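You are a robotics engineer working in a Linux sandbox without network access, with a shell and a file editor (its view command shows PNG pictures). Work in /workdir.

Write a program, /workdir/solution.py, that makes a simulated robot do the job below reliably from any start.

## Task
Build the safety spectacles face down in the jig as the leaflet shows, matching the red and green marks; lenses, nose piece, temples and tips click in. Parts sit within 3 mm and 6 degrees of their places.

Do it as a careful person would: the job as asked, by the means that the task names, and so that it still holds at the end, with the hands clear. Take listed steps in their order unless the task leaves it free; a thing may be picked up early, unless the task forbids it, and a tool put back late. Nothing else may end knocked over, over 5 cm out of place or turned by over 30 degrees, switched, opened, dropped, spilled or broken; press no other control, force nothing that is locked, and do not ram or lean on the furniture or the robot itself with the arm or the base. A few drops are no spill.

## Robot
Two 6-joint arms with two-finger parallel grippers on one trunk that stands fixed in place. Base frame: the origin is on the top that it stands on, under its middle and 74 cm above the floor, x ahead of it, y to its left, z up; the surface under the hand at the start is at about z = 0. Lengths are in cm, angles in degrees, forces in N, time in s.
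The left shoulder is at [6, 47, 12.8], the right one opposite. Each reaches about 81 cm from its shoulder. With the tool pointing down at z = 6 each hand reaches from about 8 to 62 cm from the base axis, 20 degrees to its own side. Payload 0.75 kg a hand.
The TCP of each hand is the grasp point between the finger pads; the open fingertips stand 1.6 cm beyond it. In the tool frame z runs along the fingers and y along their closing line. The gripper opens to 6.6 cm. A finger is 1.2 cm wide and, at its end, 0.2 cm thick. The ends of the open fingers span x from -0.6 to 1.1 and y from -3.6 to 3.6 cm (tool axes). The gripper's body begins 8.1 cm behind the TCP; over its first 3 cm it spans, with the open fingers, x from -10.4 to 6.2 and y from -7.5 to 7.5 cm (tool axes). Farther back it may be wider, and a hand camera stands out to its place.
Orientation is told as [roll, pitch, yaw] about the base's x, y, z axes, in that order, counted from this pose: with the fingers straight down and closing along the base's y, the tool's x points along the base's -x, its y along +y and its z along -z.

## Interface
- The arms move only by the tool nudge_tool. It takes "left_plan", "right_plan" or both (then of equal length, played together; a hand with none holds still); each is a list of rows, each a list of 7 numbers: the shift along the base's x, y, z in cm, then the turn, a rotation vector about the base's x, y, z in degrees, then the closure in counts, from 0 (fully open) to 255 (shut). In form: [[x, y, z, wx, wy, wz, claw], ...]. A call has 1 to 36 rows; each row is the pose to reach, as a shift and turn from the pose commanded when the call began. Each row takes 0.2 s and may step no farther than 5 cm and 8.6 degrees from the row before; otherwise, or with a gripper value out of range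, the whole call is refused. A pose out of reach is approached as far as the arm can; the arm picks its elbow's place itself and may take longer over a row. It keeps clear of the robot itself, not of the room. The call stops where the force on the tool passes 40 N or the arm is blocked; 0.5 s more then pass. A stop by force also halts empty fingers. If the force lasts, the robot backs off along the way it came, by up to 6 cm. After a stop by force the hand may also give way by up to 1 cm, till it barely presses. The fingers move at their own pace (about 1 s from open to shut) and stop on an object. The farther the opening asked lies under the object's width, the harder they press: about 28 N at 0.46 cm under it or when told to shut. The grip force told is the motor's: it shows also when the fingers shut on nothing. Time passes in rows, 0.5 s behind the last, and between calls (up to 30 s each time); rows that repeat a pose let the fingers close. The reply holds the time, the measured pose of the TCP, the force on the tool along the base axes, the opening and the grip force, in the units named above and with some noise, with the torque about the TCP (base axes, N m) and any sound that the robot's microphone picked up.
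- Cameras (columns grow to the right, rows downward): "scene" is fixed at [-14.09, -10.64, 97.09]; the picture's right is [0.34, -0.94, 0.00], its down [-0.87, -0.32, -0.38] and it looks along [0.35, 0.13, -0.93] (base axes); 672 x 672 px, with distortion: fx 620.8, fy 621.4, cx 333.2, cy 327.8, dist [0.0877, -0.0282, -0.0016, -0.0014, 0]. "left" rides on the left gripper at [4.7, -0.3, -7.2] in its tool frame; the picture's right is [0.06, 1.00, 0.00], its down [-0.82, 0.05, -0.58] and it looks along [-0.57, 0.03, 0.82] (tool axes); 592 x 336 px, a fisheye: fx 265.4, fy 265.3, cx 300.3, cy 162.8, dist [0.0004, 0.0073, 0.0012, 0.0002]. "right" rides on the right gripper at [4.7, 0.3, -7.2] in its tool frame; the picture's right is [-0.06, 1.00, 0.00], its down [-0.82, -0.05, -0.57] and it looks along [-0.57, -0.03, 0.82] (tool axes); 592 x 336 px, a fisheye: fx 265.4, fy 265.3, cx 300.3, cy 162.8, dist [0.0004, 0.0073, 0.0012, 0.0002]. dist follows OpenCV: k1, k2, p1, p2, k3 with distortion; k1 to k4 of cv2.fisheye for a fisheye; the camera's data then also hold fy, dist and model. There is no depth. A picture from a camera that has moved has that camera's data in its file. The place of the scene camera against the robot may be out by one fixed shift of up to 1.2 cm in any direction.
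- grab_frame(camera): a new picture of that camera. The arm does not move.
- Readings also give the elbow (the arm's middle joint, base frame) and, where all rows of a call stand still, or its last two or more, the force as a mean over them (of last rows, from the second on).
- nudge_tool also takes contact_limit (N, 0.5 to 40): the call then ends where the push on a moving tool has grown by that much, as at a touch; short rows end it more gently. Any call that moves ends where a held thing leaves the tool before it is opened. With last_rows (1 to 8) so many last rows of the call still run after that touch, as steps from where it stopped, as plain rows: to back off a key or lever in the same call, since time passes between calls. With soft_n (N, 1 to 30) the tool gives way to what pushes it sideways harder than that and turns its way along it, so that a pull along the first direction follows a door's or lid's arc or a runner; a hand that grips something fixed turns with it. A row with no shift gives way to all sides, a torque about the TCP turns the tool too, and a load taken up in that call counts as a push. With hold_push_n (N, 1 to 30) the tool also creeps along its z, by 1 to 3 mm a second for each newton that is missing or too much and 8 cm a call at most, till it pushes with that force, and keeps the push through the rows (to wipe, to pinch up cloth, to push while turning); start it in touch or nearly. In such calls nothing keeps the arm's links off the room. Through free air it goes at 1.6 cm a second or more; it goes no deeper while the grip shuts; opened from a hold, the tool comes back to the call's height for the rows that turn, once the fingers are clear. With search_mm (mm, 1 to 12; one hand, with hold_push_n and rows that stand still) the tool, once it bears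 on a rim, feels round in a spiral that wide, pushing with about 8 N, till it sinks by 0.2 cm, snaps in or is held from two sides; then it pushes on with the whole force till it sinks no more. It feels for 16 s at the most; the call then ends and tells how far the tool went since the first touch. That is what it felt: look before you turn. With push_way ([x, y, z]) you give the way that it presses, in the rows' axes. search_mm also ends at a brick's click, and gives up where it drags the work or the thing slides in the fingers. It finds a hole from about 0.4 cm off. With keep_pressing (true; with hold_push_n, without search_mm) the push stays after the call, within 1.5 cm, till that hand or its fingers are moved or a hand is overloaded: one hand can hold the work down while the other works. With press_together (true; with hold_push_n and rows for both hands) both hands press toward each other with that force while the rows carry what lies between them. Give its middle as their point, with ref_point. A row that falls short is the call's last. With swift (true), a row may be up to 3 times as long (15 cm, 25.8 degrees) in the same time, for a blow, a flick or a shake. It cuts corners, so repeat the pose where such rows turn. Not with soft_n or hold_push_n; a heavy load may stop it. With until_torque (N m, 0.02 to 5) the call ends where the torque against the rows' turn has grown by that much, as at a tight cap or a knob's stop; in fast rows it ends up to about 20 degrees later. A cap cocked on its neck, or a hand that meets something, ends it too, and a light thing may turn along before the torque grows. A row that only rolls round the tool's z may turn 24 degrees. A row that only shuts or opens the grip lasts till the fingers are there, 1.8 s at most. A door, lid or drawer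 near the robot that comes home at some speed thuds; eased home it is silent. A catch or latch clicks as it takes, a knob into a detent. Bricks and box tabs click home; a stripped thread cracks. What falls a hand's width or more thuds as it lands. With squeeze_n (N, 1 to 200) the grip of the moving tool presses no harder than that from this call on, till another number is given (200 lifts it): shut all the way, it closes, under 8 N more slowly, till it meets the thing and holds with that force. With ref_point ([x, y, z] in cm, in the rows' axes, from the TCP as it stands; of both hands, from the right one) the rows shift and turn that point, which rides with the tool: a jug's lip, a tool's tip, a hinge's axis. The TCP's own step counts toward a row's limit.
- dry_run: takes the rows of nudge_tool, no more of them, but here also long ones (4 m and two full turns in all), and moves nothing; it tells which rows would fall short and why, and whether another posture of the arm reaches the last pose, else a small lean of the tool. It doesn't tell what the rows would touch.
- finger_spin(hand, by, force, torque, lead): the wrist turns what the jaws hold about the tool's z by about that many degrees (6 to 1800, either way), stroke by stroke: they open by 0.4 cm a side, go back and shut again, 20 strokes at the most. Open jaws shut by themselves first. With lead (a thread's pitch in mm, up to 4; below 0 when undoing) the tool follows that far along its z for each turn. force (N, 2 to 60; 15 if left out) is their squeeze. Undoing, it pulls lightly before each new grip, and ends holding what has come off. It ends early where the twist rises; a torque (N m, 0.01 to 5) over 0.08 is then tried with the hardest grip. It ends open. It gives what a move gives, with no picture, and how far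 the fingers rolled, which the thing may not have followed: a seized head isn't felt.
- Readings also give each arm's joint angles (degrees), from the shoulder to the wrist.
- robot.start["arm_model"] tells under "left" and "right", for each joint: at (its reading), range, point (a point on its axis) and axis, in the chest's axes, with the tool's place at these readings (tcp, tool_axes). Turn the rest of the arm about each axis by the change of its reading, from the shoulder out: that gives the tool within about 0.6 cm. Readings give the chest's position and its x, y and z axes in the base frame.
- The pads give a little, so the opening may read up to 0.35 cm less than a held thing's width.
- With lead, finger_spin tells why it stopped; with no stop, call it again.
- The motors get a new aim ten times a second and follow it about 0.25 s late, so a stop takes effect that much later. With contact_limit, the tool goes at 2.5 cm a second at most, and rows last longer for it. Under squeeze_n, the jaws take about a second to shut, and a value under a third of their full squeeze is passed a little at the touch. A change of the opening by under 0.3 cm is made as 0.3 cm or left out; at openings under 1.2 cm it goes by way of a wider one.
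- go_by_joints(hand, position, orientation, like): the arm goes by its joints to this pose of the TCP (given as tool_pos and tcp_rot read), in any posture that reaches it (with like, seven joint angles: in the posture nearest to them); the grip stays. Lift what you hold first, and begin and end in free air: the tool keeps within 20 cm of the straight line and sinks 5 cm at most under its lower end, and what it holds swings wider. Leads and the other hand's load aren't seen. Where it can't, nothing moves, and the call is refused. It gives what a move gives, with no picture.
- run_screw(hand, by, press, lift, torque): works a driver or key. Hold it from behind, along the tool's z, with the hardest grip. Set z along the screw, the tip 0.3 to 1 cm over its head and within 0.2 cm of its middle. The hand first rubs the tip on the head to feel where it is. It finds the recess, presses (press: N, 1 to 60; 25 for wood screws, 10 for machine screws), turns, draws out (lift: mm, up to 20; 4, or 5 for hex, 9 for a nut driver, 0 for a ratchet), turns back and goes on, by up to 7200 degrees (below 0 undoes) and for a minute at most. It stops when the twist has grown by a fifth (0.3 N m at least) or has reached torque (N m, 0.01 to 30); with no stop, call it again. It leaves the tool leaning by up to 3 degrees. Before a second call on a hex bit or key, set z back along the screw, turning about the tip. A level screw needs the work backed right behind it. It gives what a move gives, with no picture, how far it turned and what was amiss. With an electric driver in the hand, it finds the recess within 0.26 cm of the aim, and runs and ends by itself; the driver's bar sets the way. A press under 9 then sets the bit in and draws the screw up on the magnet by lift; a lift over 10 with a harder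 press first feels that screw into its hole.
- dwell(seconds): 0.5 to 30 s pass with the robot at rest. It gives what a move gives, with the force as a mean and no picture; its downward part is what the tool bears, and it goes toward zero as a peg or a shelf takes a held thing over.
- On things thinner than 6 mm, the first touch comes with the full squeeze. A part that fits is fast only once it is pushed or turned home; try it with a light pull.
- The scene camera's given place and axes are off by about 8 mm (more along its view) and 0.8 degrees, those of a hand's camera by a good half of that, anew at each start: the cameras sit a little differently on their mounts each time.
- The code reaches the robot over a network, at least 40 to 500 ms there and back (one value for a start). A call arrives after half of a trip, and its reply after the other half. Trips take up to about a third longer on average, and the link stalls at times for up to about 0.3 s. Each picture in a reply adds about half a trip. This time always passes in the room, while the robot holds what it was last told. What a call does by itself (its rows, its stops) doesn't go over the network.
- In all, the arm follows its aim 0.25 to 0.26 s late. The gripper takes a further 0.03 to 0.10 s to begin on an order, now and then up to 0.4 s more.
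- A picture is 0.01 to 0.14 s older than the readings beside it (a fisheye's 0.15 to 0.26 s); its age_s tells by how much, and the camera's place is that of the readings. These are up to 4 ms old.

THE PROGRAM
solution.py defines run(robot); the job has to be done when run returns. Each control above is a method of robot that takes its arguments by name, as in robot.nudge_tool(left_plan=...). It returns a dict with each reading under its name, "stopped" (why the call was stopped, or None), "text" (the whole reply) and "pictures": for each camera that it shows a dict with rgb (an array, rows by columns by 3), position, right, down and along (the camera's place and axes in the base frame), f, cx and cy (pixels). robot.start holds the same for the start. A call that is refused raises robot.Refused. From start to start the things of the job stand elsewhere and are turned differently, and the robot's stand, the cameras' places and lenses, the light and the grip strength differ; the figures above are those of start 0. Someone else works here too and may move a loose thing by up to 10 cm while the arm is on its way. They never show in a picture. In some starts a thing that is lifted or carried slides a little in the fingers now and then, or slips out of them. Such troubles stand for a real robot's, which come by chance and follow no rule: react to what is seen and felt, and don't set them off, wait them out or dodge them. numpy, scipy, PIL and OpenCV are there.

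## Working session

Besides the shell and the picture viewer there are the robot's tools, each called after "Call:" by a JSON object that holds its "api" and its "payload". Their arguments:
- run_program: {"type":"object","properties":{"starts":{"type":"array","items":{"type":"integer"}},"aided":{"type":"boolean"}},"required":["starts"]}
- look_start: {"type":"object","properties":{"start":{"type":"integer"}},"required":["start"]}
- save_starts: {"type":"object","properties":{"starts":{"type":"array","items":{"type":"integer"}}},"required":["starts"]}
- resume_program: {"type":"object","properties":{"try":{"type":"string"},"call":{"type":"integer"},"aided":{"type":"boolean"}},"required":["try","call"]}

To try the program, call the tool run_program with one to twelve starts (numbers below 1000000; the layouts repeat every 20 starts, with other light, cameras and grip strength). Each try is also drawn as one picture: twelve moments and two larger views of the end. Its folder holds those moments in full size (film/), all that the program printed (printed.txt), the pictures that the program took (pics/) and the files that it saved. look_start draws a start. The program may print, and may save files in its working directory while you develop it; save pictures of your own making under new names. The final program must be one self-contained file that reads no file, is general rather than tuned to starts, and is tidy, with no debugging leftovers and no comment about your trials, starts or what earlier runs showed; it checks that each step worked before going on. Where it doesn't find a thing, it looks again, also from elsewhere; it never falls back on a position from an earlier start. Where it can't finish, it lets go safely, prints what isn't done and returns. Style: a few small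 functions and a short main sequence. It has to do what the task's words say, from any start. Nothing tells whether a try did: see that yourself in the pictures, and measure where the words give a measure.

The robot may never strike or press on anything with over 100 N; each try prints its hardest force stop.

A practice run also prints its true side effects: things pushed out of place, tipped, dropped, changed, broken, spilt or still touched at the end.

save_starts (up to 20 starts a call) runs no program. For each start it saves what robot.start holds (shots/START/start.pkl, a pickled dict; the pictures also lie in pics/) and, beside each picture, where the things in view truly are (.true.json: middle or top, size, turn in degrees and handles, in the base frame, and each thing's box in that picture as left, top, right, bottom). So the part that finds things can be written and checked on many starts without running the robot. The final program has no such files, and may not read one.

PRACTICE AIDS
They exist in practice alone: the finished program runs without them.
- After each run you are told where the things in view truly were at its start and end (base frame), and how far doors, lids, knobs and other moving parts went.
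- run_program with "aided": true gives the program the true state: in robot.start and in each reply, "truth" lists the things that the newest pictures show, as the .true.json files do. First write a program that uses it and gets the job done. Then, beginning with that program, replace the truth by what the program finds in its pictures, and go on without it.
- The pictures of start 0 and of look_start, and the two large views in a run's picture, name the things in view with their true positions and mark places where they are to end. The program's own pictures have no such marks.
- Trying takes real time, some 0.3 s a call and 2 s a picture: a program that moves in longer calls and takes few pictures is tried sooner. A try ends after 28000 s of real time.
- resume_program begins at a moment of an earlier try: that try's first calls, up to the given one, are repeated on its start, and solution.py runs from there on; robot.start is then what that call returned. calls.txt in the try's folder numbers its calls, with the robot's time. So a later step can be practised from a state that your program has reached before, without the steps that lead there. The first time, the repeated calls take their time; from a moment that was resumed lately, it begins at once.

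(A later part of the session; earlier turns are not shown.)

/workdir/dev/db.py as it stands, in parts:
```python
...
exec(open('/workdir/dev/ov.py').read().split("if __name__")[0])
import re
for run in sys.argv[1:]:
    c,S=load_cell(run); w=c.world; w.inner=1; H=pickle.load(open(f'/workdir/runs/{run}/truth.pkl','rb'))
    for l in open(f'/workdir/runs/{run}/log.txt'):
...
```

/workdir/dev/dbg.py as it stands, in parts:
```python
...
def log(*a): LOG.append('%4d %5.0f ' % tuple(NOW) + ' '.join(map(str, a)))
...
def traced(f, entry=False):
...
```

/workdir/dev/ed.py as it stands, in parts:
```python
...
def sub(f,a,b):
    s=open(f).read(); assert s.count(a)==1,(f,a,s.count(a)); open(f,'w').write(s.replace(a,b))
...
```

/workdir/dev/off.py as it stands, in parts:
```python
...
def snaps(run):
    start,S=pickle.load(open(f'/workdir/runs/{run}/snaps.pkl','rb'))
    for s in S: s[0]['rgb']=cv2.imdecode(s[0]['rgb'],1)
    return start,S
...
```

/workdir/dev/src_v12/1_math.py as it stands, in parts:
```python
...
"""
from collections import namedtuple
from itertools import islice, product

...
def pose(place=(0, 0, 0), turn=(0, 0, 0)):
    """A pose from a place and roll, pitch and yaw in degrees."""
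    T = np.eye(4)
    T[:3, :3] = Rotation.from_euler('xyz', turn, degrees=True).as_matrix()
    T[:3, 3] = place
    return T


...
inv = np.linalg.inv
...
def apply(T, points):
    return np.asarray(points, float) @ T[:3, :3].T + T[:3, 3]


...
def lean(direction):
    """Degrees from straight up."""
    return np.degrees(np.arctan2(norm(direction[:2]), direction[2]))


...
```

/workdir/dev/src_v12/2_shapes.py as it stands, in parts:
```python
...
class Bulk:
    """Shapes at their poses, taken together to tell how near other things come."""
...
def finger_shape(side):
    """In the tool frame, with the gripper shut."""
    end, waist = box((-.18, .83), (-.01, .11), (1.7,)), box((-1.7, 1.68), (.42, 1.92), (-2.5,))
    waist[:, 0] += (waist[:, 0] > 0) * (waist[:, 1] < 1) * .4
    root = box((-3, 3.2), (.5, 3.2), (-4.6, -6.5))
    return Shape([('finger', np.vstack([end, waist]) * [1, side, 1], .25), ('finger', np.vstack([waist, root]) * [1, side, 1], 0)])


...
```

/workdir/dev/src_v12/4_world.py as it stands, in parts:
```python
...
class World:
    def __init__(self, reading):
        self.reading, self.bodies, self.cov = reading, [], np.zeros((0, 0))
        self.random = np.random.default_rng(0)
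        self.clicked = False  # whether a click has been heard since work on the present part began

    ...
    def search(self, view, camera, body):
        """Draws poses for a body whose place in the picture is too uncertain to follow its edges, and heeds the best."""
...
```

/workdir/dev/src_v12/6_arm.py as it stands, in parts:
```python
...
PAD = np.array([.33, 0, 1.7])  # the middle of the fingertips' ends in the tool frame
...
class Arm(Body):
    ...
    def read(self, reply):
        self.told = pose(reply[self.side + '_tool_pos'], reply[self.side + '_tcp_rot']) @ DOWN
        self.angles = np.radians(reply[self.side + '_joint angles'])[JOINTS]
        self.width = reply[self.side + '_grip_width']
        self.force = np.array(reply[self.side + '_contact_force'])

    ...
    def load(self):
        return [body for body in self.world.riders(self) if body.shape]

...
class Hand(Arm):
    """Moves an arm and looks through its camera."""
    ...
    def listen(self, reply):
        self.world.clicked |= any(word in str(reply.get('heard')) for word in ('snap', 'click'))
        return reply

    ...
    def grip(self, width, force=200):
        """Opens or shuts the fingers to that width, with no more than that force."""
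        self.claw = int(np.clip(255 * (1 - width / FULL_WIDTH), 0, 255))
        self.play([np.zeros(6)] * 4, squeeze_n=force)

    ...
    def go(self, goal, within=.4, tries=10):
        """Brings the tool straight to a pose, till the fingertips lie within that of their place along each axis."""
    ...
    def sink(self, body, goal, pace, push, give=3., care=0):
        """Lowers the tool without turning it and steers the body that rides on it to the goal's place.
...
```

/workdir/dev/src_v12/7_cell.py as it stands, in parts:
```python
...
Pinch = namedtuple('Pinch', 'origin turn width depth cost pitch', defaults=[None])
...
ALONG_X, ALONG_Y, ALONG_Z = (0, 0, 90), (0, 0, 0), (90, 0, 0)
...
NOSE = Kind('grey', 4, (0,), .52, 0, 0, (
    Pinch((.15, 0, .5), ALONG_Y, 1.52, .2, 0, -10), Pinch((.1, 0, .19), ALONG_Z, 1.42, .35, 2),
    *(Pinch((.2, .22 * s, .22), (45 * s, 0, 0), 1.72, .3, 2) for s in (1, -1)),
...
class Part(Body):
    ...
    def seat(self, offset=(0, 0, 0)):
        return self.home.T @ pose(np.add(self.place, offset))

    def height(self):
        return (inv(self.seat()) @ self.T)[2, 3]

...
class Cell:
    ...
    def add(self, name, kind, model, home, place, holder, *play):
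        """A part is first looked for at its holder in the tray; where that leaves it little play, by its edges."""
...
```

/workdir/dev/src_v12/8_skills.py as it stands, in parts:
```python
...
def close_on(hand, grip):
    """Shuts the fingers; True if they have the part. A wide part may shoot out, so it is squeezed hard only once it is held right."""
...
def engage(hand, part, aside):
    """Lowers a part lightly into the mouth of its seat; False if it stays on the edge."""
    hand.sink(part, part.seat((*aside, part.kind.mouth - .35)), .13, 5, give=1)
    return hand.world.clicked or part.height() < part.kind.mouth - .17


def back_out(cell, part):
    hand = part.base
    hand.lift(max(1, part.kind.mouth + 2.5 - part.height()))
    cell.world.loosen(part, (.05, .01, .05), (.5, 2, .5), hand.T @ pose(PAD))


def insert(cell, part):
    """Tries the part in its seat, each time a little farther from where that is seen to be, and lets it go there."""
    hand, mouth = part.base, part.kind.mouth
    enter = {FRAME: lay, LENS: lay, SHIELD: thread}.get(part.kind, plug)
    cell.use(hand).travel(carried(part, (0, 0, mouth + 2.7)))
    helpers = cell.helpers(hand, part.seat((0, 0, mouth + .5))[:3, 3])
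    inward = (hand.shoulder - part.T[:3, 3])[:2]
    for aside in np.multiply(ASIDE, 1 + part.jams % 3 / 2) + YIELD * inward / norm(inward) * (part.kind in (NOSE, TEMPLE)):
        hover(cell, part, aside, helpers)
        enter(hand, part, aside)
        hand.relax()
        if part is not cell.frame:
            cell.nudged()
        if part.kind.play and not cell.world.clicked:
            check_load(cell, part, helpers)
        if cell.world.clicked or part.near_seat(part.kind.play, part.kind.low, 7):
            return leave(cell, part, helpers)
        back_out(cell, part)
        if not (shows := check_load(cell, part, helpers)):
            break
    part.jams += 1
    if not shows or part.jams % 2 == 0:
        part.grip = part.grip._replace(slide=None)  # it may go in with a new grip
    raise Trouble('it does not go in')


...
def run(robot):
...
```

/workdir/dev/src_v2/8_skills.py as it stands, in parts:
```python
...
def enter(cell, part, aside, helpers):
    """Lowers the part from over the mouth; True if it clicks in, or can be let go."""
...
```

```bash
cd /workdir && cmp solution.py dev/solution_042.py && grep -n 'log(' solution.py; ls runs/042_start153 runs/042_start153/film; ls runs/042_start153/pics | wc -l; cat runs/042_start153/printed.txt; head -5 runs/042_start153/calls.txt; grep -n -i 'click\|snap' runs/042_start153/calls.txt | head -20
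```

```text
97:    g = np.log(np.asarray(rgb, np.float32) + 25)
623:                self.patches.append((place, abs(np.log(size))))
runs/042_start153:
calls.txt
film
film.png
pics
printed.txt
solution.py

runs/042_start153/film:
00_0s.png
01_49s.png
02_88s.png
03_142s.png
04_224s.png
05_316s.png
06_474s.png
07_623s.png
08_770s.png
09_955s.png
10_1116s.png
11_1305s.png
240
The spectacles are built.
1 6.4 s nudge_tool
2 11.8 s nudge_tool
3 13.1 s nudge_tool
4 18.7 s nudge_tool
5 21.3 s nudge_tool
```

View /workdir/runs/042_start153/film.png

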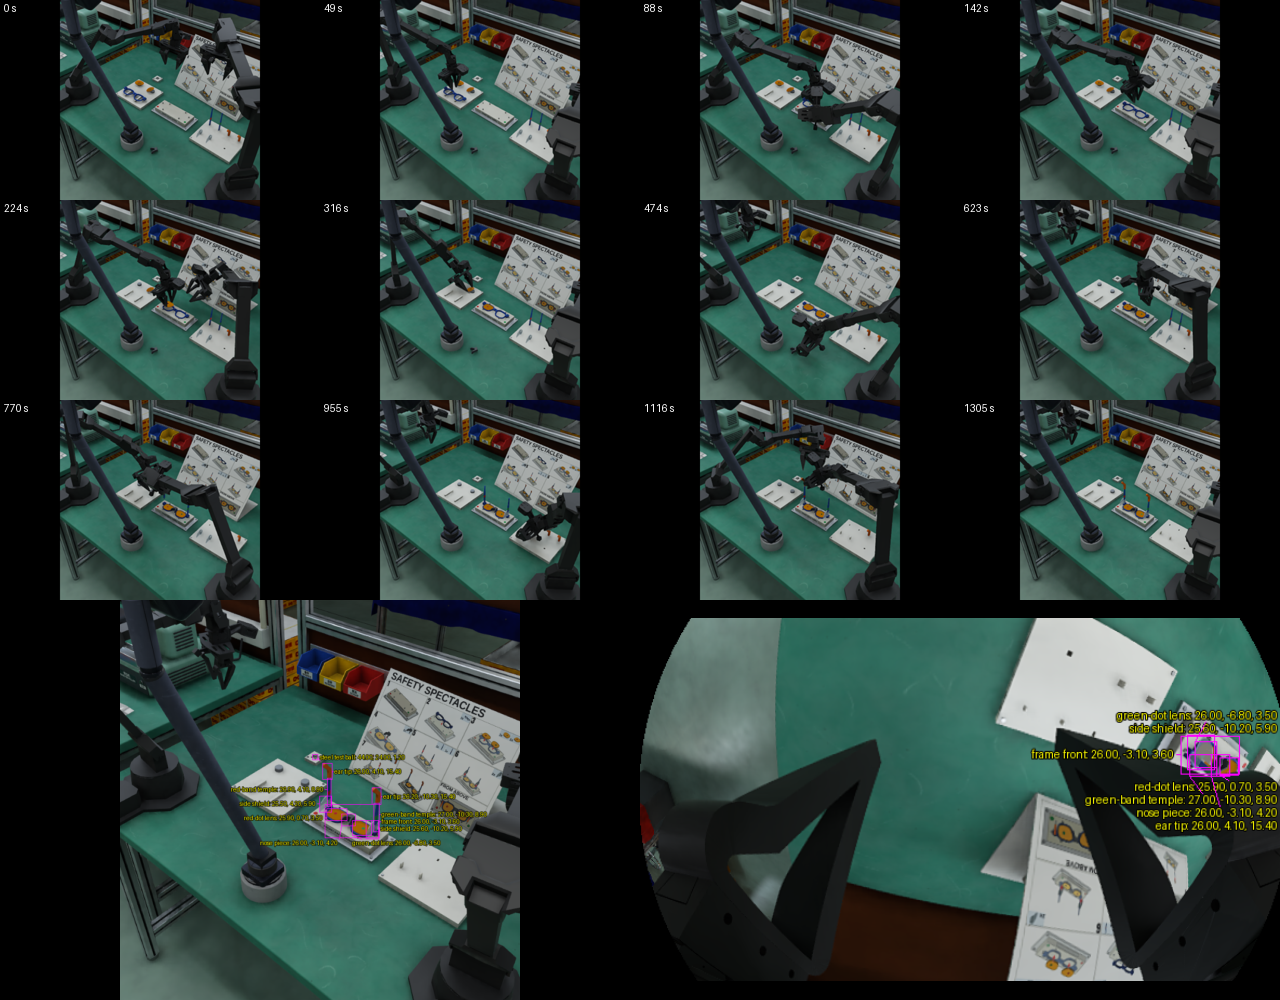

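```bash
cd /workdir && ls runs/042_start153/pics | grep -v json | tr '\n' ' '; echo; ls runs/042_start154/pics | grep -v json | tail -6 | tr '\n' ' '; echo; grep grab runs/042_start153/calls.txt | awk '$2>440 && $2<700' | tr '\n' ';'; echo; awk '$2>520 && $2<640' runs/042_start153/calls.txt | awk '{printf "%s:%s:%s ",$1,$2,substr($4,1,1)}'
```

```text
000_left.png 000_right.png 000_scene.png 009_scene.png 012_right.png 018_left.png 022_left.png 024_left.png 036_left.png 048_left.png 049_right.png 068_left.png 069_right.png 088_left.png 089_right.png 095_left.png 096_right.png 107_left.png 111_left.png 114_left.png 119_left.png 121_left.png 133_left.png 142_left.png 143_right.png 153_left.png 154_right.png 162_left.png 163_right.png 169_left.png 170_right.png 192_left.png 196_left.png 200_left.png 203_left.png 209_left.png 212_left.png 220_left.png 233_left.png 234_right.png 245_left.png 246_right.png 273_left.png 274_right.png 280_left.png 281_right.png 306_left.png 312_scene.png 316_right.png 320_right.png 323_right.png 331_right.png 333_right.png 340_right.png 350_right.png 351_left.png 359_right.png 360_left.png 405_right.png 406_left.png 416_right.png 420_right.png 428_right.png 435_right.png 436_left.png 449_right.png 450_left.png 479_right.png 480_left.png 488_right.png 490_right.png 497_right.png 506_right.png 507_left.png 516_right.png 517_left.png 542_right.png 543_left.png 554_right.png 556_right.png 564_right.png 572_right.png 573_left.png 579_right.png 580_left.png 614_right.png 615_left.png 620_right.png 621_left.png 629_right.png 631_right.png 643_right.png 651_right.png 652_left.png 655_right.png 656_left.png 680_right.png 681_left.png 686_right.png 687_left.png 696_right.png 698_right.png 705_right.png 716_right.png 717_left.png 728_right.png 729_left.png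 770_right.png 771_left.png 780_right.png 782_right.png 791_right.png 798_right.png 799_left.png 809_right.png 810_left.png 845_right.png 846_left.png 851_left.png 859_right.png 
874_right.png 875_left.png 910_right.png 911_left.png 918_left.png 926_right.png 
271 450.1 s grab_frame;275 465.3 s grab_frame;278 474.2 s grab_frame;281 485.4 s grab_frame;288 511.2 s grab_frame;290 512.9 s grab_frame;297 520.8 s grab_frame;306 554.0 s grab_frame;307 555.5 s grab_frame;314 561.6 s grab_frame;315 562.2 s grab_frame;359 602.1 s grab_frame;360 602.7 s grab_frame;369 637.8 s grab_frame;373 641.2 s grab_frame;381 648.8 s grab_frame;387 673.5 s grab_frame;388 674.0 s grab_frame;401 685.3 s grab_frame;402 685.9 s grab_frame;
296:520.6:n 297:520.8:g 298:527.8:n 299:533.2:n 300:538.7:n 301:539.6:n 302:540.5:n 303:546.2:n 304:551.5:n 305:553.8:n 306:554.0:g 307:555.5:g 308:556.9:n 309:557.8:n 310:558.7:n 311:559.5:n 312:560.5:n 313:561.4:n 314:561.6:g 315:562.2:g 316:563.7:n 317:564.6:n 318:565.5:n 319:566.4:n 320:567.2:n 321:568.1:n 322:569.0:n 323:569.9:n 324:570.8:n 325:571.7:n 326:572.6:n 327:573.4:n 328:574.3:n 329:575.2:n 330:576.1:n 331:577.0:n 332:577.9:n 333:578.7:n 334:579.6:n 335:580.5:n 336:581.4:n 337:582.3:n 338:583.1:n 339:584.0:n 340:584.9:n 341:585.8:n 342:586.7:n 343:587.6:n 344:588.4:n 345:589.3:n 346:590.2:n 347:591.1:n 348:592.0:n 349:592.9:n 350:593.7:n 351:594.6:n 352:595.5:n 353:596.4:n 354:597.3:n 355:599.0:n 356:599.8:n 357:600.7:n 358:601.9:n 359:602.1:g 360:602.7:g 361:610.1:n 362:615.4:n 363:617.1:n 364:622.7:n 365:628.2:n 366:633.7:n 367:636.6:n 368:637.7:n 369:637.8:g 370:639.3:n 
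```

```bash
cd /workdir && python - <<'EOF'
import cv2,json,numpy as np
def crop(run,name,p):
    im=cv2.imread(f'runs/{run}/pics/{name}.png'); j=json.load(open(f'runs/{run}/pics/{name}.json'))
    d=np.array(p)-j['position']; v=np.array([d@j['right'],d@j['down'],d@j['along']])
    r=np.hypot(*v[:2]); th=np.arctan2(r,v[2]); u=np.array([j['cx'],j['cy']])+j['f']*th*v[:2]/r
    c=cv2.getRectSubPix(im,(130,110),tuple(map(float,u))); c=cv2.resize(c,None,fx=3.2,fy=3.2,interpolation=cv2.INTER_CUBIC)
    c=np.uint8(255*(c/255.)**.7)
    cv2.putText(c,run[-3:]+' '+name,(4,16),0,.55,(0,0,255),2); return c
import os
def after_nose(run):
    return sorted(n[:-4] for n in os.listdir(f'runs/{run}/pics') if n.endswith('png'))
a=[crop('042_start153',n,(26,-3.1,4)) for n in ('405_right','406_left','851_left','859_right')]
print(after_nose('042_start154')[50:75])
b=[crop('042_start153',n,(26,-3.1,4)) for n in ('436_left','507_left')]+[crop('042_start154',n,(26,-3.0,4)) for n in ('918_left','926_right')]
cv2.imwrite('/tmp/nose153.png',np.vstack([np.hstack(a),np.hstack(b)]))
EOF
```

```text
['322_right', '328_right', '330_right', '342_right', '350_right', '351_left', '360_right', '361_left', '399_right', '400_left', '408_right', '410_right', '418_right', '425_right', '426_left', '434_right', '435_left', '455_right', '456_left', '467_right', '471_right', '480_right', '489_right', '490_left', '501_right']
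```

View /tmp/nose153.png

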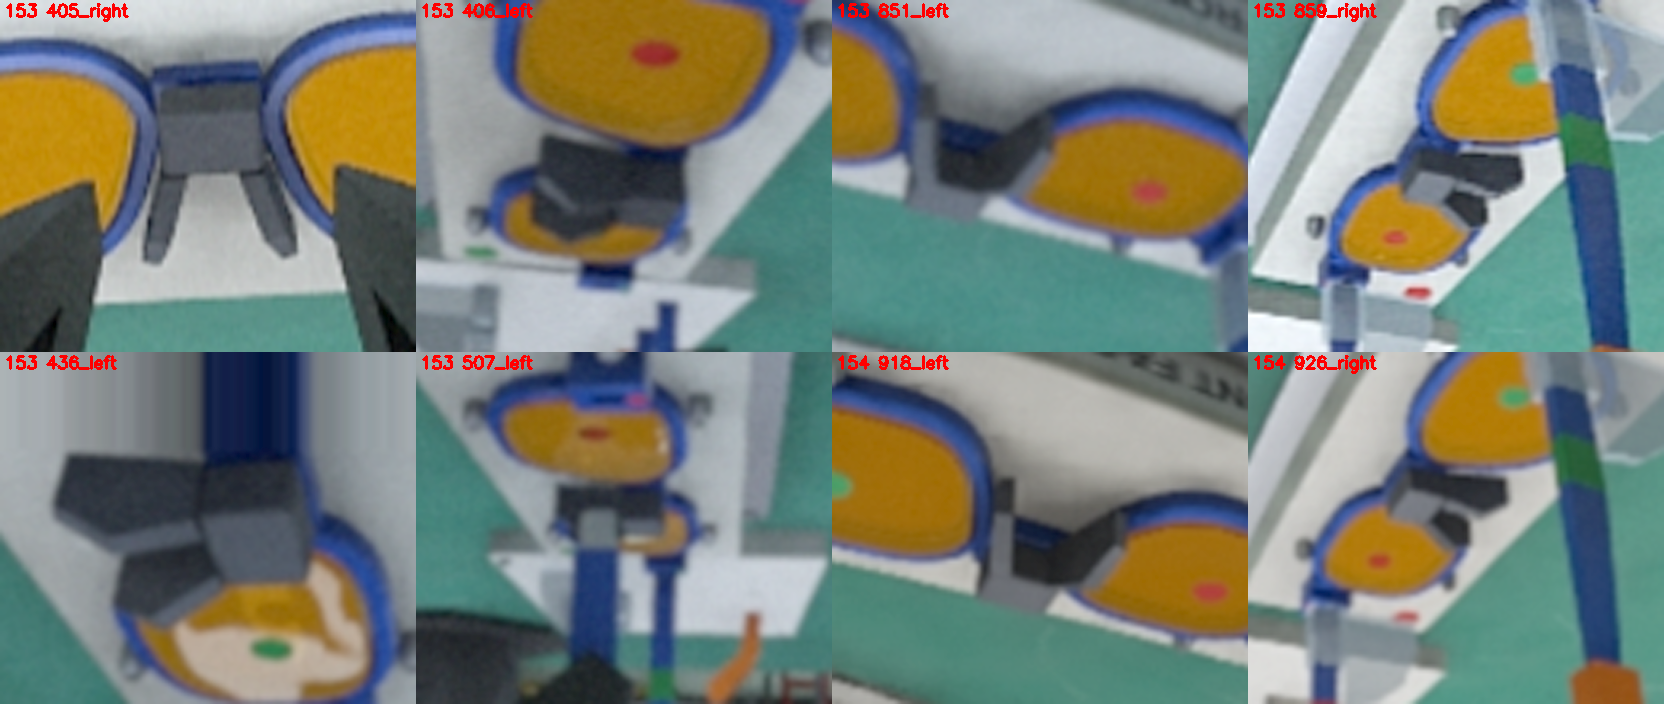

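```bash
cd /workdir && for k in nospie redtem gretem redtip gretip redlen grelen; do echo -n "$k: "; grep -h "END $k True" runs/03[0-9]_*/log.txt runs/041_*/log.txt 2>/dev/null | sed 's/ frame.*//' | grep -o 'z [0-9.]*' | sort | uniq -c | tr '\n' ';'; echo; done; grep -h '!!' runs/03[4-7]_*/log.txt runs/041_*/log.txt | sed 's/^ *[0-9]* *[0-9]* *//' | cut -c1-60 | sort | uniq -c | sort -rn | head -8; grep -H "END nospie True" runs/0[34]*/log.txt | sed 's/ frame.*//' | grep -v 'z 4.0\|z 3.9' | cut -c1-200
```

```text
nospie:      83 z 4.0;      3 z 4.4;
redtem:      81 z 8.9;
gretem:      85 z 8.9;      1 z 9.0;
redtip:      64 z 15.4;      5 z 15.5;
gretip:      69 z 15.4;      2 z 15.5;      1 z 16.2;
redlen:      85 z 3.5;
grelen:      84 z 3.5;
    297 !! snap None
     28 !! None stopped in row 5 (left hand): it sank and bears agai
     24 !! None stopped in row 1 (left hand): the force on the tool 
      5 !! snap stopped in row 5 (right hand): it sank and bears aga
      4 !! None stopped in row 2 (right hand): the force on the tool
      3 !! None stopped in row 1 (left hand): the held thing left th
      2 !! None stopped in row 7 (right hand): the force on the tool
      2 !! None stopped in row 4 (right hand): the held thing left t
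runs/034_start52/log.txt: 522   689 END nospie True [ 0.   -0.    0.04 -0.02  0.89 -0.02] (err [-0.08 -0.02 -0.  ] tilt 3 yaw -88.0 z 4.4)
runs/035_start61/log.txt: 398   590 END nospie True [ 0.01 -0.    0.02 -0.02  0.57  0.24] (err [ 0.02  0.08 -0.02] tilt 3 yaw -90.0 z 4.4)
runs/037_start116/log.txt: 472   659 END nospie True [-0.   -0.01  0.02  0.34  0.6   0.23] (err [-0.01 -0.03 -0.03] tilt 3 yaw -91.0 z 4.4)
```

```bash
cd /workdir && cat > solution.py <<'EOF'
def run(robot):
    s = robot.start
    print({k: s.get(k) for k in ('time_s', 'heard', 'stopped', 'right_tool_pos', 'right_contact_force', 'right_grip_width')})
    for camera in ('left', 'right'):
        for t in robot.grab_frame(camera=camera).get('truth') or []:
            if any(w in t['name'] for w in ('nose', 'frame', 'lens')):
                print(camera, t['name'], t['centre'], t.get('tilt'), t['yaw'])
    raise SystemExit('probe only')
EOF
cat runs/042_start153/pics/405_right.json | head -c 600
```

```text
{"position": [33.61, -3.84, 15.48], "right": [-0.108, -0.994, 0.0159], "down": [-0.6903, 0.0865, 0.7184], "along": [-0.7154, 0.0666, -0.6955], "f": 265.4, "cx": 300.3, "cy": 162.8, "fy": 265.3, "dist": [0.0004, 0.0073, 0.0012, 0.0002], "model": "fisheye", "age_s": 0.206}
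```

Call:
{"api": "resume_program", "payload": {"try": "042_start153", "call": 353, "aided": true}}

```text
start 153: the program crashed; ended at 597 s after 2 calls; force stops 0; side effects: sp front is still touched; sp nose is still touched; picture: runs/043_start153/film.png
truly, at the start (base frame, cm): frame front middle [22.5, 22.0, 3.0], turned -90.0 degrees; side shield middle [22.1, -20.5, 3.2], turned -90.0 degrees; side shield middle [22.1, -25.5, 3.2], turned -90.0 degrees; red-dot lens middle [32.0, 27.0, 2.8], turned -90.0 degrees; red-band temple middle [31.0, -20.5, 6.2], turned -90.0 degrees; ear tip middle [29.9, -30.5, 4.0], turned -90.0 degrees; green-dot lens middle [31.7, 18.6, 2.6], turned -95.0 degrees; green-band temple middle [31.0, -25.5, 6.2], turned -90.0 degrees; ear tip middle [29.9, -35.5, 4.0], turned -90.0 degrees; nose piece middle [2.8, -10.6, 0.8], turned -126.0 degrees; leaflet middle [54.0, -8.5, 13.3], turned -96.0 degrees; steel test ball middle [44.0, 24.0, 1.2], turned -90.0 degrees
truly, at the end (base frame, cm): frame front middle [26.0, -3.0, 3.6], turned -90.0 degrees; side shield middle [22.1, -20.5, 3.2], turned -90.0 degrees; side shield middle [22.1, -25.5, 3.2], turned -90.0 degrees; red-dot lens middle [26.0, 0.7, 3.5], turned -89.0 degrees; red-band temple middle [31.0, -20.5, 6.2], turned -90.0 degrees; green-dot lens middle [26.0, -6.7, 3.5], turned -90.0 degrees; green-band temple middle [31.0, -25.5, 6.2], turned -90.0 degrees; nose piece middle [26.1, -3.0, 4.1], turned -90.0 degrees; leaflet middle [54.0, -8.5, 13.3], turned -96.0 degrees
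{'time_s': 596.4, 'heard': 'snap', 'stopped': None, 'right_tool_pos': [27.11, -3.13, 5.47], 'right_contact_force': [-0.9, 0.4, 19.9], 'right_grip_width': 1.48}
left frame front [26.0, -3.0, 3.6] 0 -90.0
left red-dot lens [26.0, 0.7, 3.5] 0 -89.0
left green-dot lens [26.0, -6.7, 3.5] 0 -90.0
left nose piece [26.1, -3.0, 4.1] 1 -90.0
right frame front [26.0, -3.0, 3.6] 0 -90.0
right red-dot lens [26.0, 0.7, 3.5] 0 -89.0
right green-dot lens [26.0, -6.7, 3.5] 0 -90.0
right nose piece [26.1, -3.0, 4.1] 1 -90.0
probe only
```

```bash
cd /workdir && cp solution.py dev/probe.py && cp dev/solution_042.py solution.py
```

```text
(no output)
```

```bash
cd /workdir && cat > dev/probe2.py <<'EOF'
def run(robot):
    def tell(what, r):
        nose = [(t['centre'], t.get('tilt')) for t in robot.grab_frame(camera='right').get('truth') or [] if 'nose' in t['name']]
        print(what, r.get('heard'), r['stopped'], r['right_tool_pos'], r['right_contact_force'], r['right_grip_width'], nose)
        return r
    def move(dz, claw, n=1):
        return robot.nudge_tool(right_plan=[[0, 0, dz * k / n, 0, 0, 0, claw] for k in range(1, n + 1)])
    r = robot.start
    for _ in range(10):
        if r['right_contact_force'][2] < 1: break
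        r = tell('relax', move(.4, 255))
    tell('open', move(0, 143, 4))
    tell('up', move(2.5, 143, 3))
    tell('shut', move(0, 255, 6))
    for _ in range(24):
        r = tell('press', move(-.3, 255))
        if r['right_contact_force'][2] > 24: break
    tell('off', move(6, 255, 5))
    raise SystemExit('probe only')
EOF
cp dev/probe2.py solution.py
```

```text
(no output)
```

Call:
{"api": "resume_program", "payload": {"try": "042_start153", "call": 353, "aided": true}}

```text
start 153: the program crashed; ended at 624 s after 42 calls; force stops 0; side effects: sp nose is still touched; picture: runs/044_start153/film.png
truly, at the start (base frame, cm): frame front middle [22.5, 22.0, 3.0], turned -90.0 degrees; side shield middle [22.1, -20.5, 3.2], turned -90.0 degrees; side shield middle [22.1, -25.5, 3.2], turned -90.0 degrees; red-dot lens middle [32.0, 27.0, 2.8], turned -90.0 degrees; red-band temple middle [31.0, -20.5, 6.2], turned -90.0 degrees; ear tip middle [29.9, -30.5, 4.0], turned -90.0 degrees; green-dot lens middle [31.7, 18.6, 2.6], turned -95.0 degrees; green-band temple middle [31.0, -25.5, 6.2], turned -90.0 degrees; ear tip middle [29.9, -35.5, 4.0], turned -90.0 degrees; nose piece middle [2.8, -10.6, 0.8], turned -126.0 degrees; leaflet middle [54.0, -8.5, 13.3], turned -96.0 degrees; steel test ball middle [44.0, 24.0, 1.2], turned -90.0 degrees
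truly, at the end (base frame, cm): frame front middle [26.0, -3.7, 5.8], turned -90.0 degrees; side shield middle [22.1, -20.5, 3.2], turned -90.0 degrees; side shield middle [22.1, -25.5, 3.2], turned -90.0 degrees; red-dot lens middle [26.0, 0.0, 5.8], turned -89.0 degrees; red-band temple middle [31.0, -20.5, 6.2], turned -90.0 degrees; green-dot lens middle [26.0, -7.4, 5.5], turned -90.0 degrees; green-band temple middle [31.0, -25.5, 6.2], turned -90.0 degrees; nose piece middle [26.1, -3.7, 6.3], turned -90.0 degrees; leaflet middle [54.0, -8.5, 13.3], turned -96.0 degrees
relax pop None [27.11, -3.13, 5.48] [-1.5, 0.5, 15.9] 1.48 [([26.1, -3.0, 4.1], 1)]
relax None None [27.11, -3.16, 5.49] [-1.7, 0.4, 12.1] 1.48 [([26.1, -3.0, 4.1], 1)]
relax None None [27.06, -3.24, 5.53] [-1.5, 0.3, 6.1] 1.48 [([26.1, -3.1, 4.2], 1)]
relax None None [27.01, -3.25, 5.57] [-2.7, 1.4, 0.1] 1.48 [([26.0, -3.1, 4.2], 1)]
open None None [27.06, -3.4, 5.58] [-1.6, -0.7, 2.2] 2.87 [([26.0, -3.1, 4.2], 0)]
up None None [26.97, -3.81, 6.57] [-1.7, -3.3, -2.6] 2.91 [([26.0, -3.1, 4.2], 1)]
shut None None [26.8, -3.35, 6.95] [1.3, 5.0, 0.6] 1.5 [([25.9, -3.2, 4.9], 5)]
press None None [26.84, -3.35, 6.95] [3.0, 6.5, 0.8] 1.5 [([25.9, -3.2, 4.9], 5)]
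press None None [26.96, -3.34, 6.88] [2.5, 6.5, 1.1] 1.5 [([26.1, -3.2, 4.8], 5)]
press None None [26.97, -3.33, 6.69] [1.1, 5.5, 1.7] 1.5 [([26.1, -3.2, 4.7], 6)]
press None None [27.03, -3.32, 6.59] [0.5, 4.8, 1.0] 1.5 [([26.1, -3.2, 4.5], 6)]
press None None [27.01, -3.31, 6.39] [1.8, 6.1, 2.6] 1.5 [([26.1, -3.1, 4.3], 6)]
press None None [27.01, -3.27, 6.27] [0.5, 6.0, 4.3] 1.5 [([26.1, -3.1, 4.2], 6)]
press None None [27.01, -3.27, 6.2] [0.4, 5.1, 7.0] 1.5 [([26.1, -3.1, 4.2], 5)]
press None None [26.99, -3.23, 6.17] [0.7, 4.0, 10.1] 1.48 [([26.1, -3.1, 4.1], 4)]
press None None [26.99, -3.22, 6.06] [1.1, 3.6, 15.3] 1.48 [([26.1, -3.1, 4.1], 3)]
press snap None [27.01, -3.18, 5.97] [0.0, 2.5, 17.4] 1.48 [([26.1, -3.1, 4.0], 0)]
press None None [27.01, -3.18, 5.96] [-0.4, 2.7, 18.7] 1.48 [([26.1, -3.1, 4.0], 0)]
press None None [27.0, -3.18, 5.96] [-0.7, -0.3, 21.7] 1.48 [([26.1, -3.1, 4.0], 0)]
press None None [27.0, -3.18, 5.95] [-2.3, -2.2, 24.4] 1.48 [([26.1, -3.0, 4.0], 0)]
off None None [27.0, -3.8, 8.2] [-1.7, -2.1, -3.2] 1.5 [([26.1, -3.7, 6.2], 2)]
probe only
```

```bash
cd /workdir && cp dev/solution_042.py solution.py && sed -n '/^def nose_shape/,/^def temple_shape/p;/^def frame_shape/,/^def lens_shape/p' src/2_shapes.py
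```

```text
def frame_shape():
    solids = [('blue', slab(.63, .9, (0, .59), (BRIDGE_X, 0)), .15), ('hole', slab(.3, .3, (.3, .592), (BRIDGE_X, 0)), .1)]
    for colour, side in SIDES.items():
        socket = (SOCKET_X, SOCKET_Y * side)
        solids += [('blue', slab(.78, .595, (0, 1.095), socket), .15), ('hole', slab(.37, .2, (.5, 1.097), socket), .1),
                   (colour, disc(.19, (1.09, 1.105), (1.58, SOCKET_Y * side)), .1),
                   ('blue', slab(.68, .2, (0, .5), (SOCKET_X, 6.5 * side)), 0)]
        rim = np.array([prism(outline(LENS_RADII + out, (0, RIM_Y * side), side), (z,)) for out, z in RIM_PROFILE])
        solids += [('blue', np.vstack([rim[:, k - 1], rim[:, k]]), .3) for k in range(len(LENS_RADII))]
    return Shape(solids)


def lens_shape(colour):
def nose_shape():
    """About the middle of the block's underside, with the peg below it."""
    prong = plate([(0, -.05), (0, .9), (-1.09, 1.33), (-1.92, .81), (-1.85, -.07)], .18)
    prong = apply(pose((-.54, .57, 0), (0, 0, -19)), prong)
    return Shape([('grey', slab(.57, .76, (0, .9)), .1), ('grey', slab(.26, .26, (-.52, 0)), .1),
                  ('grey', prong, .1), ('grey', prong * [1, -1, 1], .1)])


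def temple_shape(colour):
```

```bash
cd /workdir && export OMP_NUM_THREADS=1 OPENBLAS_NUM_THREADS=1 && cat runs/0[0-4]*/log.txt 2>/dev/null | awk '$3=="!!"{s=$4; if($5!="None"&&$5!="stopped")s=s" "$5; print s}' | sort | uniq -c | sort -rn | head; grep -l '!! .*pop' runs/*/log.txt; grep -n 'RIM_PROFILE =' -A2 src/2_shapes.py; cat > /tmp/cl.py <<'EOF'
exec(open('/workdir/dev/off.py').read())
import glob,re
W=Bulk([(finger_shape(s),pose((0,s*.76,0))) for s in (1,-1)]).wire
out=[]
for d in sorted(glob.glob('/workdir/runs/03[4-7]_*')+glob.glob('/workdir/runs/041_*')):
    try: L=open(d+'/log.txt').read().split('\n')
    except Exception: continue
    e=[i for i,l in enumerate(L) if 'END nospie True' in l]
    if not e: continue
    p=[i for i,l in enumerate(L[:e[0]]) if re.search(r'\shover\s',l)][-1]
    k=int([l for l in L[:p] if ' look ' in l][-1].split('look')[1].split()[0])
    S=pickle.load(open(d+'/snaps.pkl','rb'))[1]; B=S[k][4]['bodies']; T,base=B['nose piece'][:2]
    if not base or 'hand' not in base: continue
    G=inv(T)@B[base][0]; out.append((apply(G,W)[:,2].min(),apply(G,PAD)[2],lean(-G[:3,2]),d[-12:]))
out.sort()
for o in out[:10]+out[-3:]: print('%.2f %.2f %.0f %s'%o)
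a=np.array([o[:3] for o in out]); print(len(a),a.mean(0),a.std(0))
EOF
timeout 500 python /tmp/cl.py
```

```text
    584 snap
    131 None
     18 thud
      5 thud, thud
129:RIM_PROFILE = [(-.14, 0), (-.16, .15), (.11, .57), (.35, .555), (.475, .47), (.465, .11), (.32, 0)]
130-RIM_Y, SOCKET_X, SOCKET_Y, BRIDGE_X = 3.7, 1., 7.21, .95
131-BERTH = 1.  # how far the hands keep off the leaflet
-0.03 0.21 29 037_start116
-0.02 0.20 25 /037_start96
0.02 0.07 5 /036_start98
0.03 0.13 11 /035_start71
0.04 0.09 4 037_start100
0.04 0.21 19 037_start112
0.06 0.15 10 041_start124
0.06 0.13 8 /036_start88
0.07 0.16 10 037_start104
0.09 0.20 12 /035_start74
0.53 0.67 16 /035_start61
0.70 0.73 2 041_start138
0.87 0.93 6 /034_start46
48 [ 0.25  0.36 11.69] [0.17 0.16 5.26]
```

```bash
cd /workdir && export OMP_NUM_THREADS=1 OPENBLAS_NUM_THREADS=1 && cat > /tmp/e5.py <<'EOF'
exec(open('/workdir/dev/ed.py').read())
sub('/workdir/src/1_math.py','from collections import namedtuple\n','import re\nfrom collections import namedtuple\n')
sub(W,'# whether a click has been heard since work on the present part began','# whether the part that is being worked on has been heard to click in')
sub(A,'''        self.world.clicked |= any(word in str(reply.get('heard')) for word in ('snap', 'click'))
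''','''        """A snap tells that a part has clicked in, a pop that it has come out again."""
        for sound in re.findall('snap|click|pop', str(reply.get('heard'))):
            self.world.clicked = sound != 'pop'
''')
sub(C,'Pinch((.15, 0, .5), ALONG_Y, 1.52, .2, 0, -10)','Pinch((.15, 0, .5), ALONG_Y, 1.52, .13, 0, -10)')
sub(K,'''def back_out(cell, part):
''','''def push_again(cell, part):
    """A part pops out if the fingers met the frame before it was quite home; they take it higher up and push once more."""
    hand = part.base
    hand.grip(part.grip.opening)
    hand.go(part.seat((0, 0, .3)) @ part.grip.T, .08)
    close_on(hand, part.grip)
    cell.world.move(part, part.seat((0, 0, .2)) @ inv(part.T))
    hand.lead = np.zeros(3)
    hand.sink(part, part.seat((0, 0, -.5)), .25, 28, give=6)
    hand.relax()


def back_out(cell, part):
''')
sub(K,'''        enter(hand, part, aside)
        hand.relax()
''','''        enter(hand, part, aside)
        snapped = cell.world.clicked
        hand.relax()
        if snapped and not cell.world.clicked:
            push_again(cell, part)
''')
EOF
python /tmp/e5.py; grep -n '\bre\b' src/*.py | head
cat > dev/x6.py <<'EOF'

# staged pop: the first push on the nose and on the first temple ends short of the catch
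ONLY = ['fra', 'redlen', 'grelen', 'nospie', 'gretem']
STAGED = set(); _plug = plug; _relax = Hand.relax; POP = [False]
def plug(hand, part, aside):
    if part.kind in STAGED: return _plug(hand, part, aside)
    if engage(hand, part, aside) and not hand.world.clicked:
        hand.sink(part, part.seat((*aside, .17)), .15, 7, give=2); STAGED.add(part.kind)
        if not hand.world.clicked: hand.world.clicked = POP[0] = True; log('STAGED POP', part.name, part.height())
def relax(s):
    _relax(s)
    if POP[0]: POP[0] = False; s.listen({'heard': 'pop'})
Hand.relax = relax
push_again = traced(push_again)
_run6 = run
def run(robot):
    _run6(robot)
    print(*[l for l in LOG if any(w in l for w in ('STAGED', 'push_again', 'END', 'TROUBLE', '!!'))], sep='\n')
    raise RuntimeError('staged test only')
EOF
sh dev/mk.sh dev/x6.py; python -c "
import ast;ast.parse(open('/workdir/solution.py').read())"
cat > /tmp/np.py <<'EOF'
import glob,re
for f in sorted(glob.glob('/workdir/runs/03[4-7]_*/log.txt')+glob.glob('/workdir/runs/041_*/log.txt')):
    L=open(f).read().split('\n')
    for i,l in enumerate(L):
        if re.search(r'\splug\s',l) and 'nospie' in l and not any('snap' in x for x in L[i-4:i]): print(f[14:27],l[:150])
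EOF
python /tmp/np.py | head -30
```

```text
src/1_math.py:7:import re
src/6_arm.py:181:        for sound in re.findall('snap|click|pop', str(reply.get('heard'))):
035_start61/l  343   544   plug l w1.48 nospie [-0.    0.07  0.14 -0.38 13.81 -1.01] (err [ 0.05  0.09 -0.11] tilt 1 yaw -91.0 z 4.5)
035_start64/l  369   573   plug l w1.48 nospie [-0.07  0.03  0.54 -0.36 -0.05  0.68] (err [-0.05 -0.08 -0.02] tilt 1 yaw -89.0 z 4.6)
036_start83/l  329   536   plug r w1.48 nospie [ 0.   -0.03  0.54 -1.84  6.05 -0.63] (err [-0.03  0.1  -0.02] tilt 8 yaw -91.0 z 4.7)
037_start104/  352   689   plug l w1.49 nospie [ 0.1  -0.07  0.61 -0.41  5.6   0.39] (err [-0.04 -0.08  0.14] tilt 6 yaw -89.0 z 4.6)
037_start112/  368   653   plug l w1.50 nospie [ 0.05  0.    0.43 -0.48 10.91 -0.66] (err [0.06 0.01 0.14] tilt 10 yaw -91.0 z 4.5)
037_start116/  343   555   plug l w1.48 nospie [ 0.02 -0.03  0.33 -2.57  0.35  1.33] (err [-0.06 -0.04  0.07] tilt 4 yaw -88.0 z 4.3)
037_start116/  371   577   plug l w1.48 nospie [ 0.07 -0.    0.69 -0.01 -1.04 -0.03] (err [ 0.08 -0.2   0.12] tilt 2 yaw -90.0 z 4.6)
037_start116/  423   619   plug l w1.48 nospie [ 0.03  0.04  0.19 -2.02 -1.44  0.92] (err [0.04 0.04 0.01] tilt 3 yaw -88.0 z 4.2)
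041_start133/  321   687   plug r w1.49 nospie [-0.06 -0.1   0.61  0.12  0.11 -0.19] (err [-0.14  0.    0.05] tilt 0 yaw -90.0 z 4.6)
041_start135/  353   526   plug l w1.48 nospie [ 0.13 -0.16  0.62  0.65  1.27  0.04] (err [ 0.06 -0.06  0.19] tilt 2 yaw -90.0 z 4.5)
041_start138/  350   532   plug r w1.49 nospie [0.02 0.04 0.5  0.96 0.57 0.29] (err [-0.05 -0.07  0.05] tilt 2 yaw -90.0 z 4.5)
041_start138/  385   561   plug r w1.49 nospie [ 0.05  0.03  0.7   1.    0.7  -0.47] (err [-0.12  0.13  0.15] tilt 2 yaw -90.0 z 4.6)
041_start142/  370   702   plug r w1.50 nospie [-0.09 -0.09  0.64 -0.91  0.12  0.11] (err [-0.06  0.01  0.09] tilt 1 yaw -90.0 z 4.6)
```

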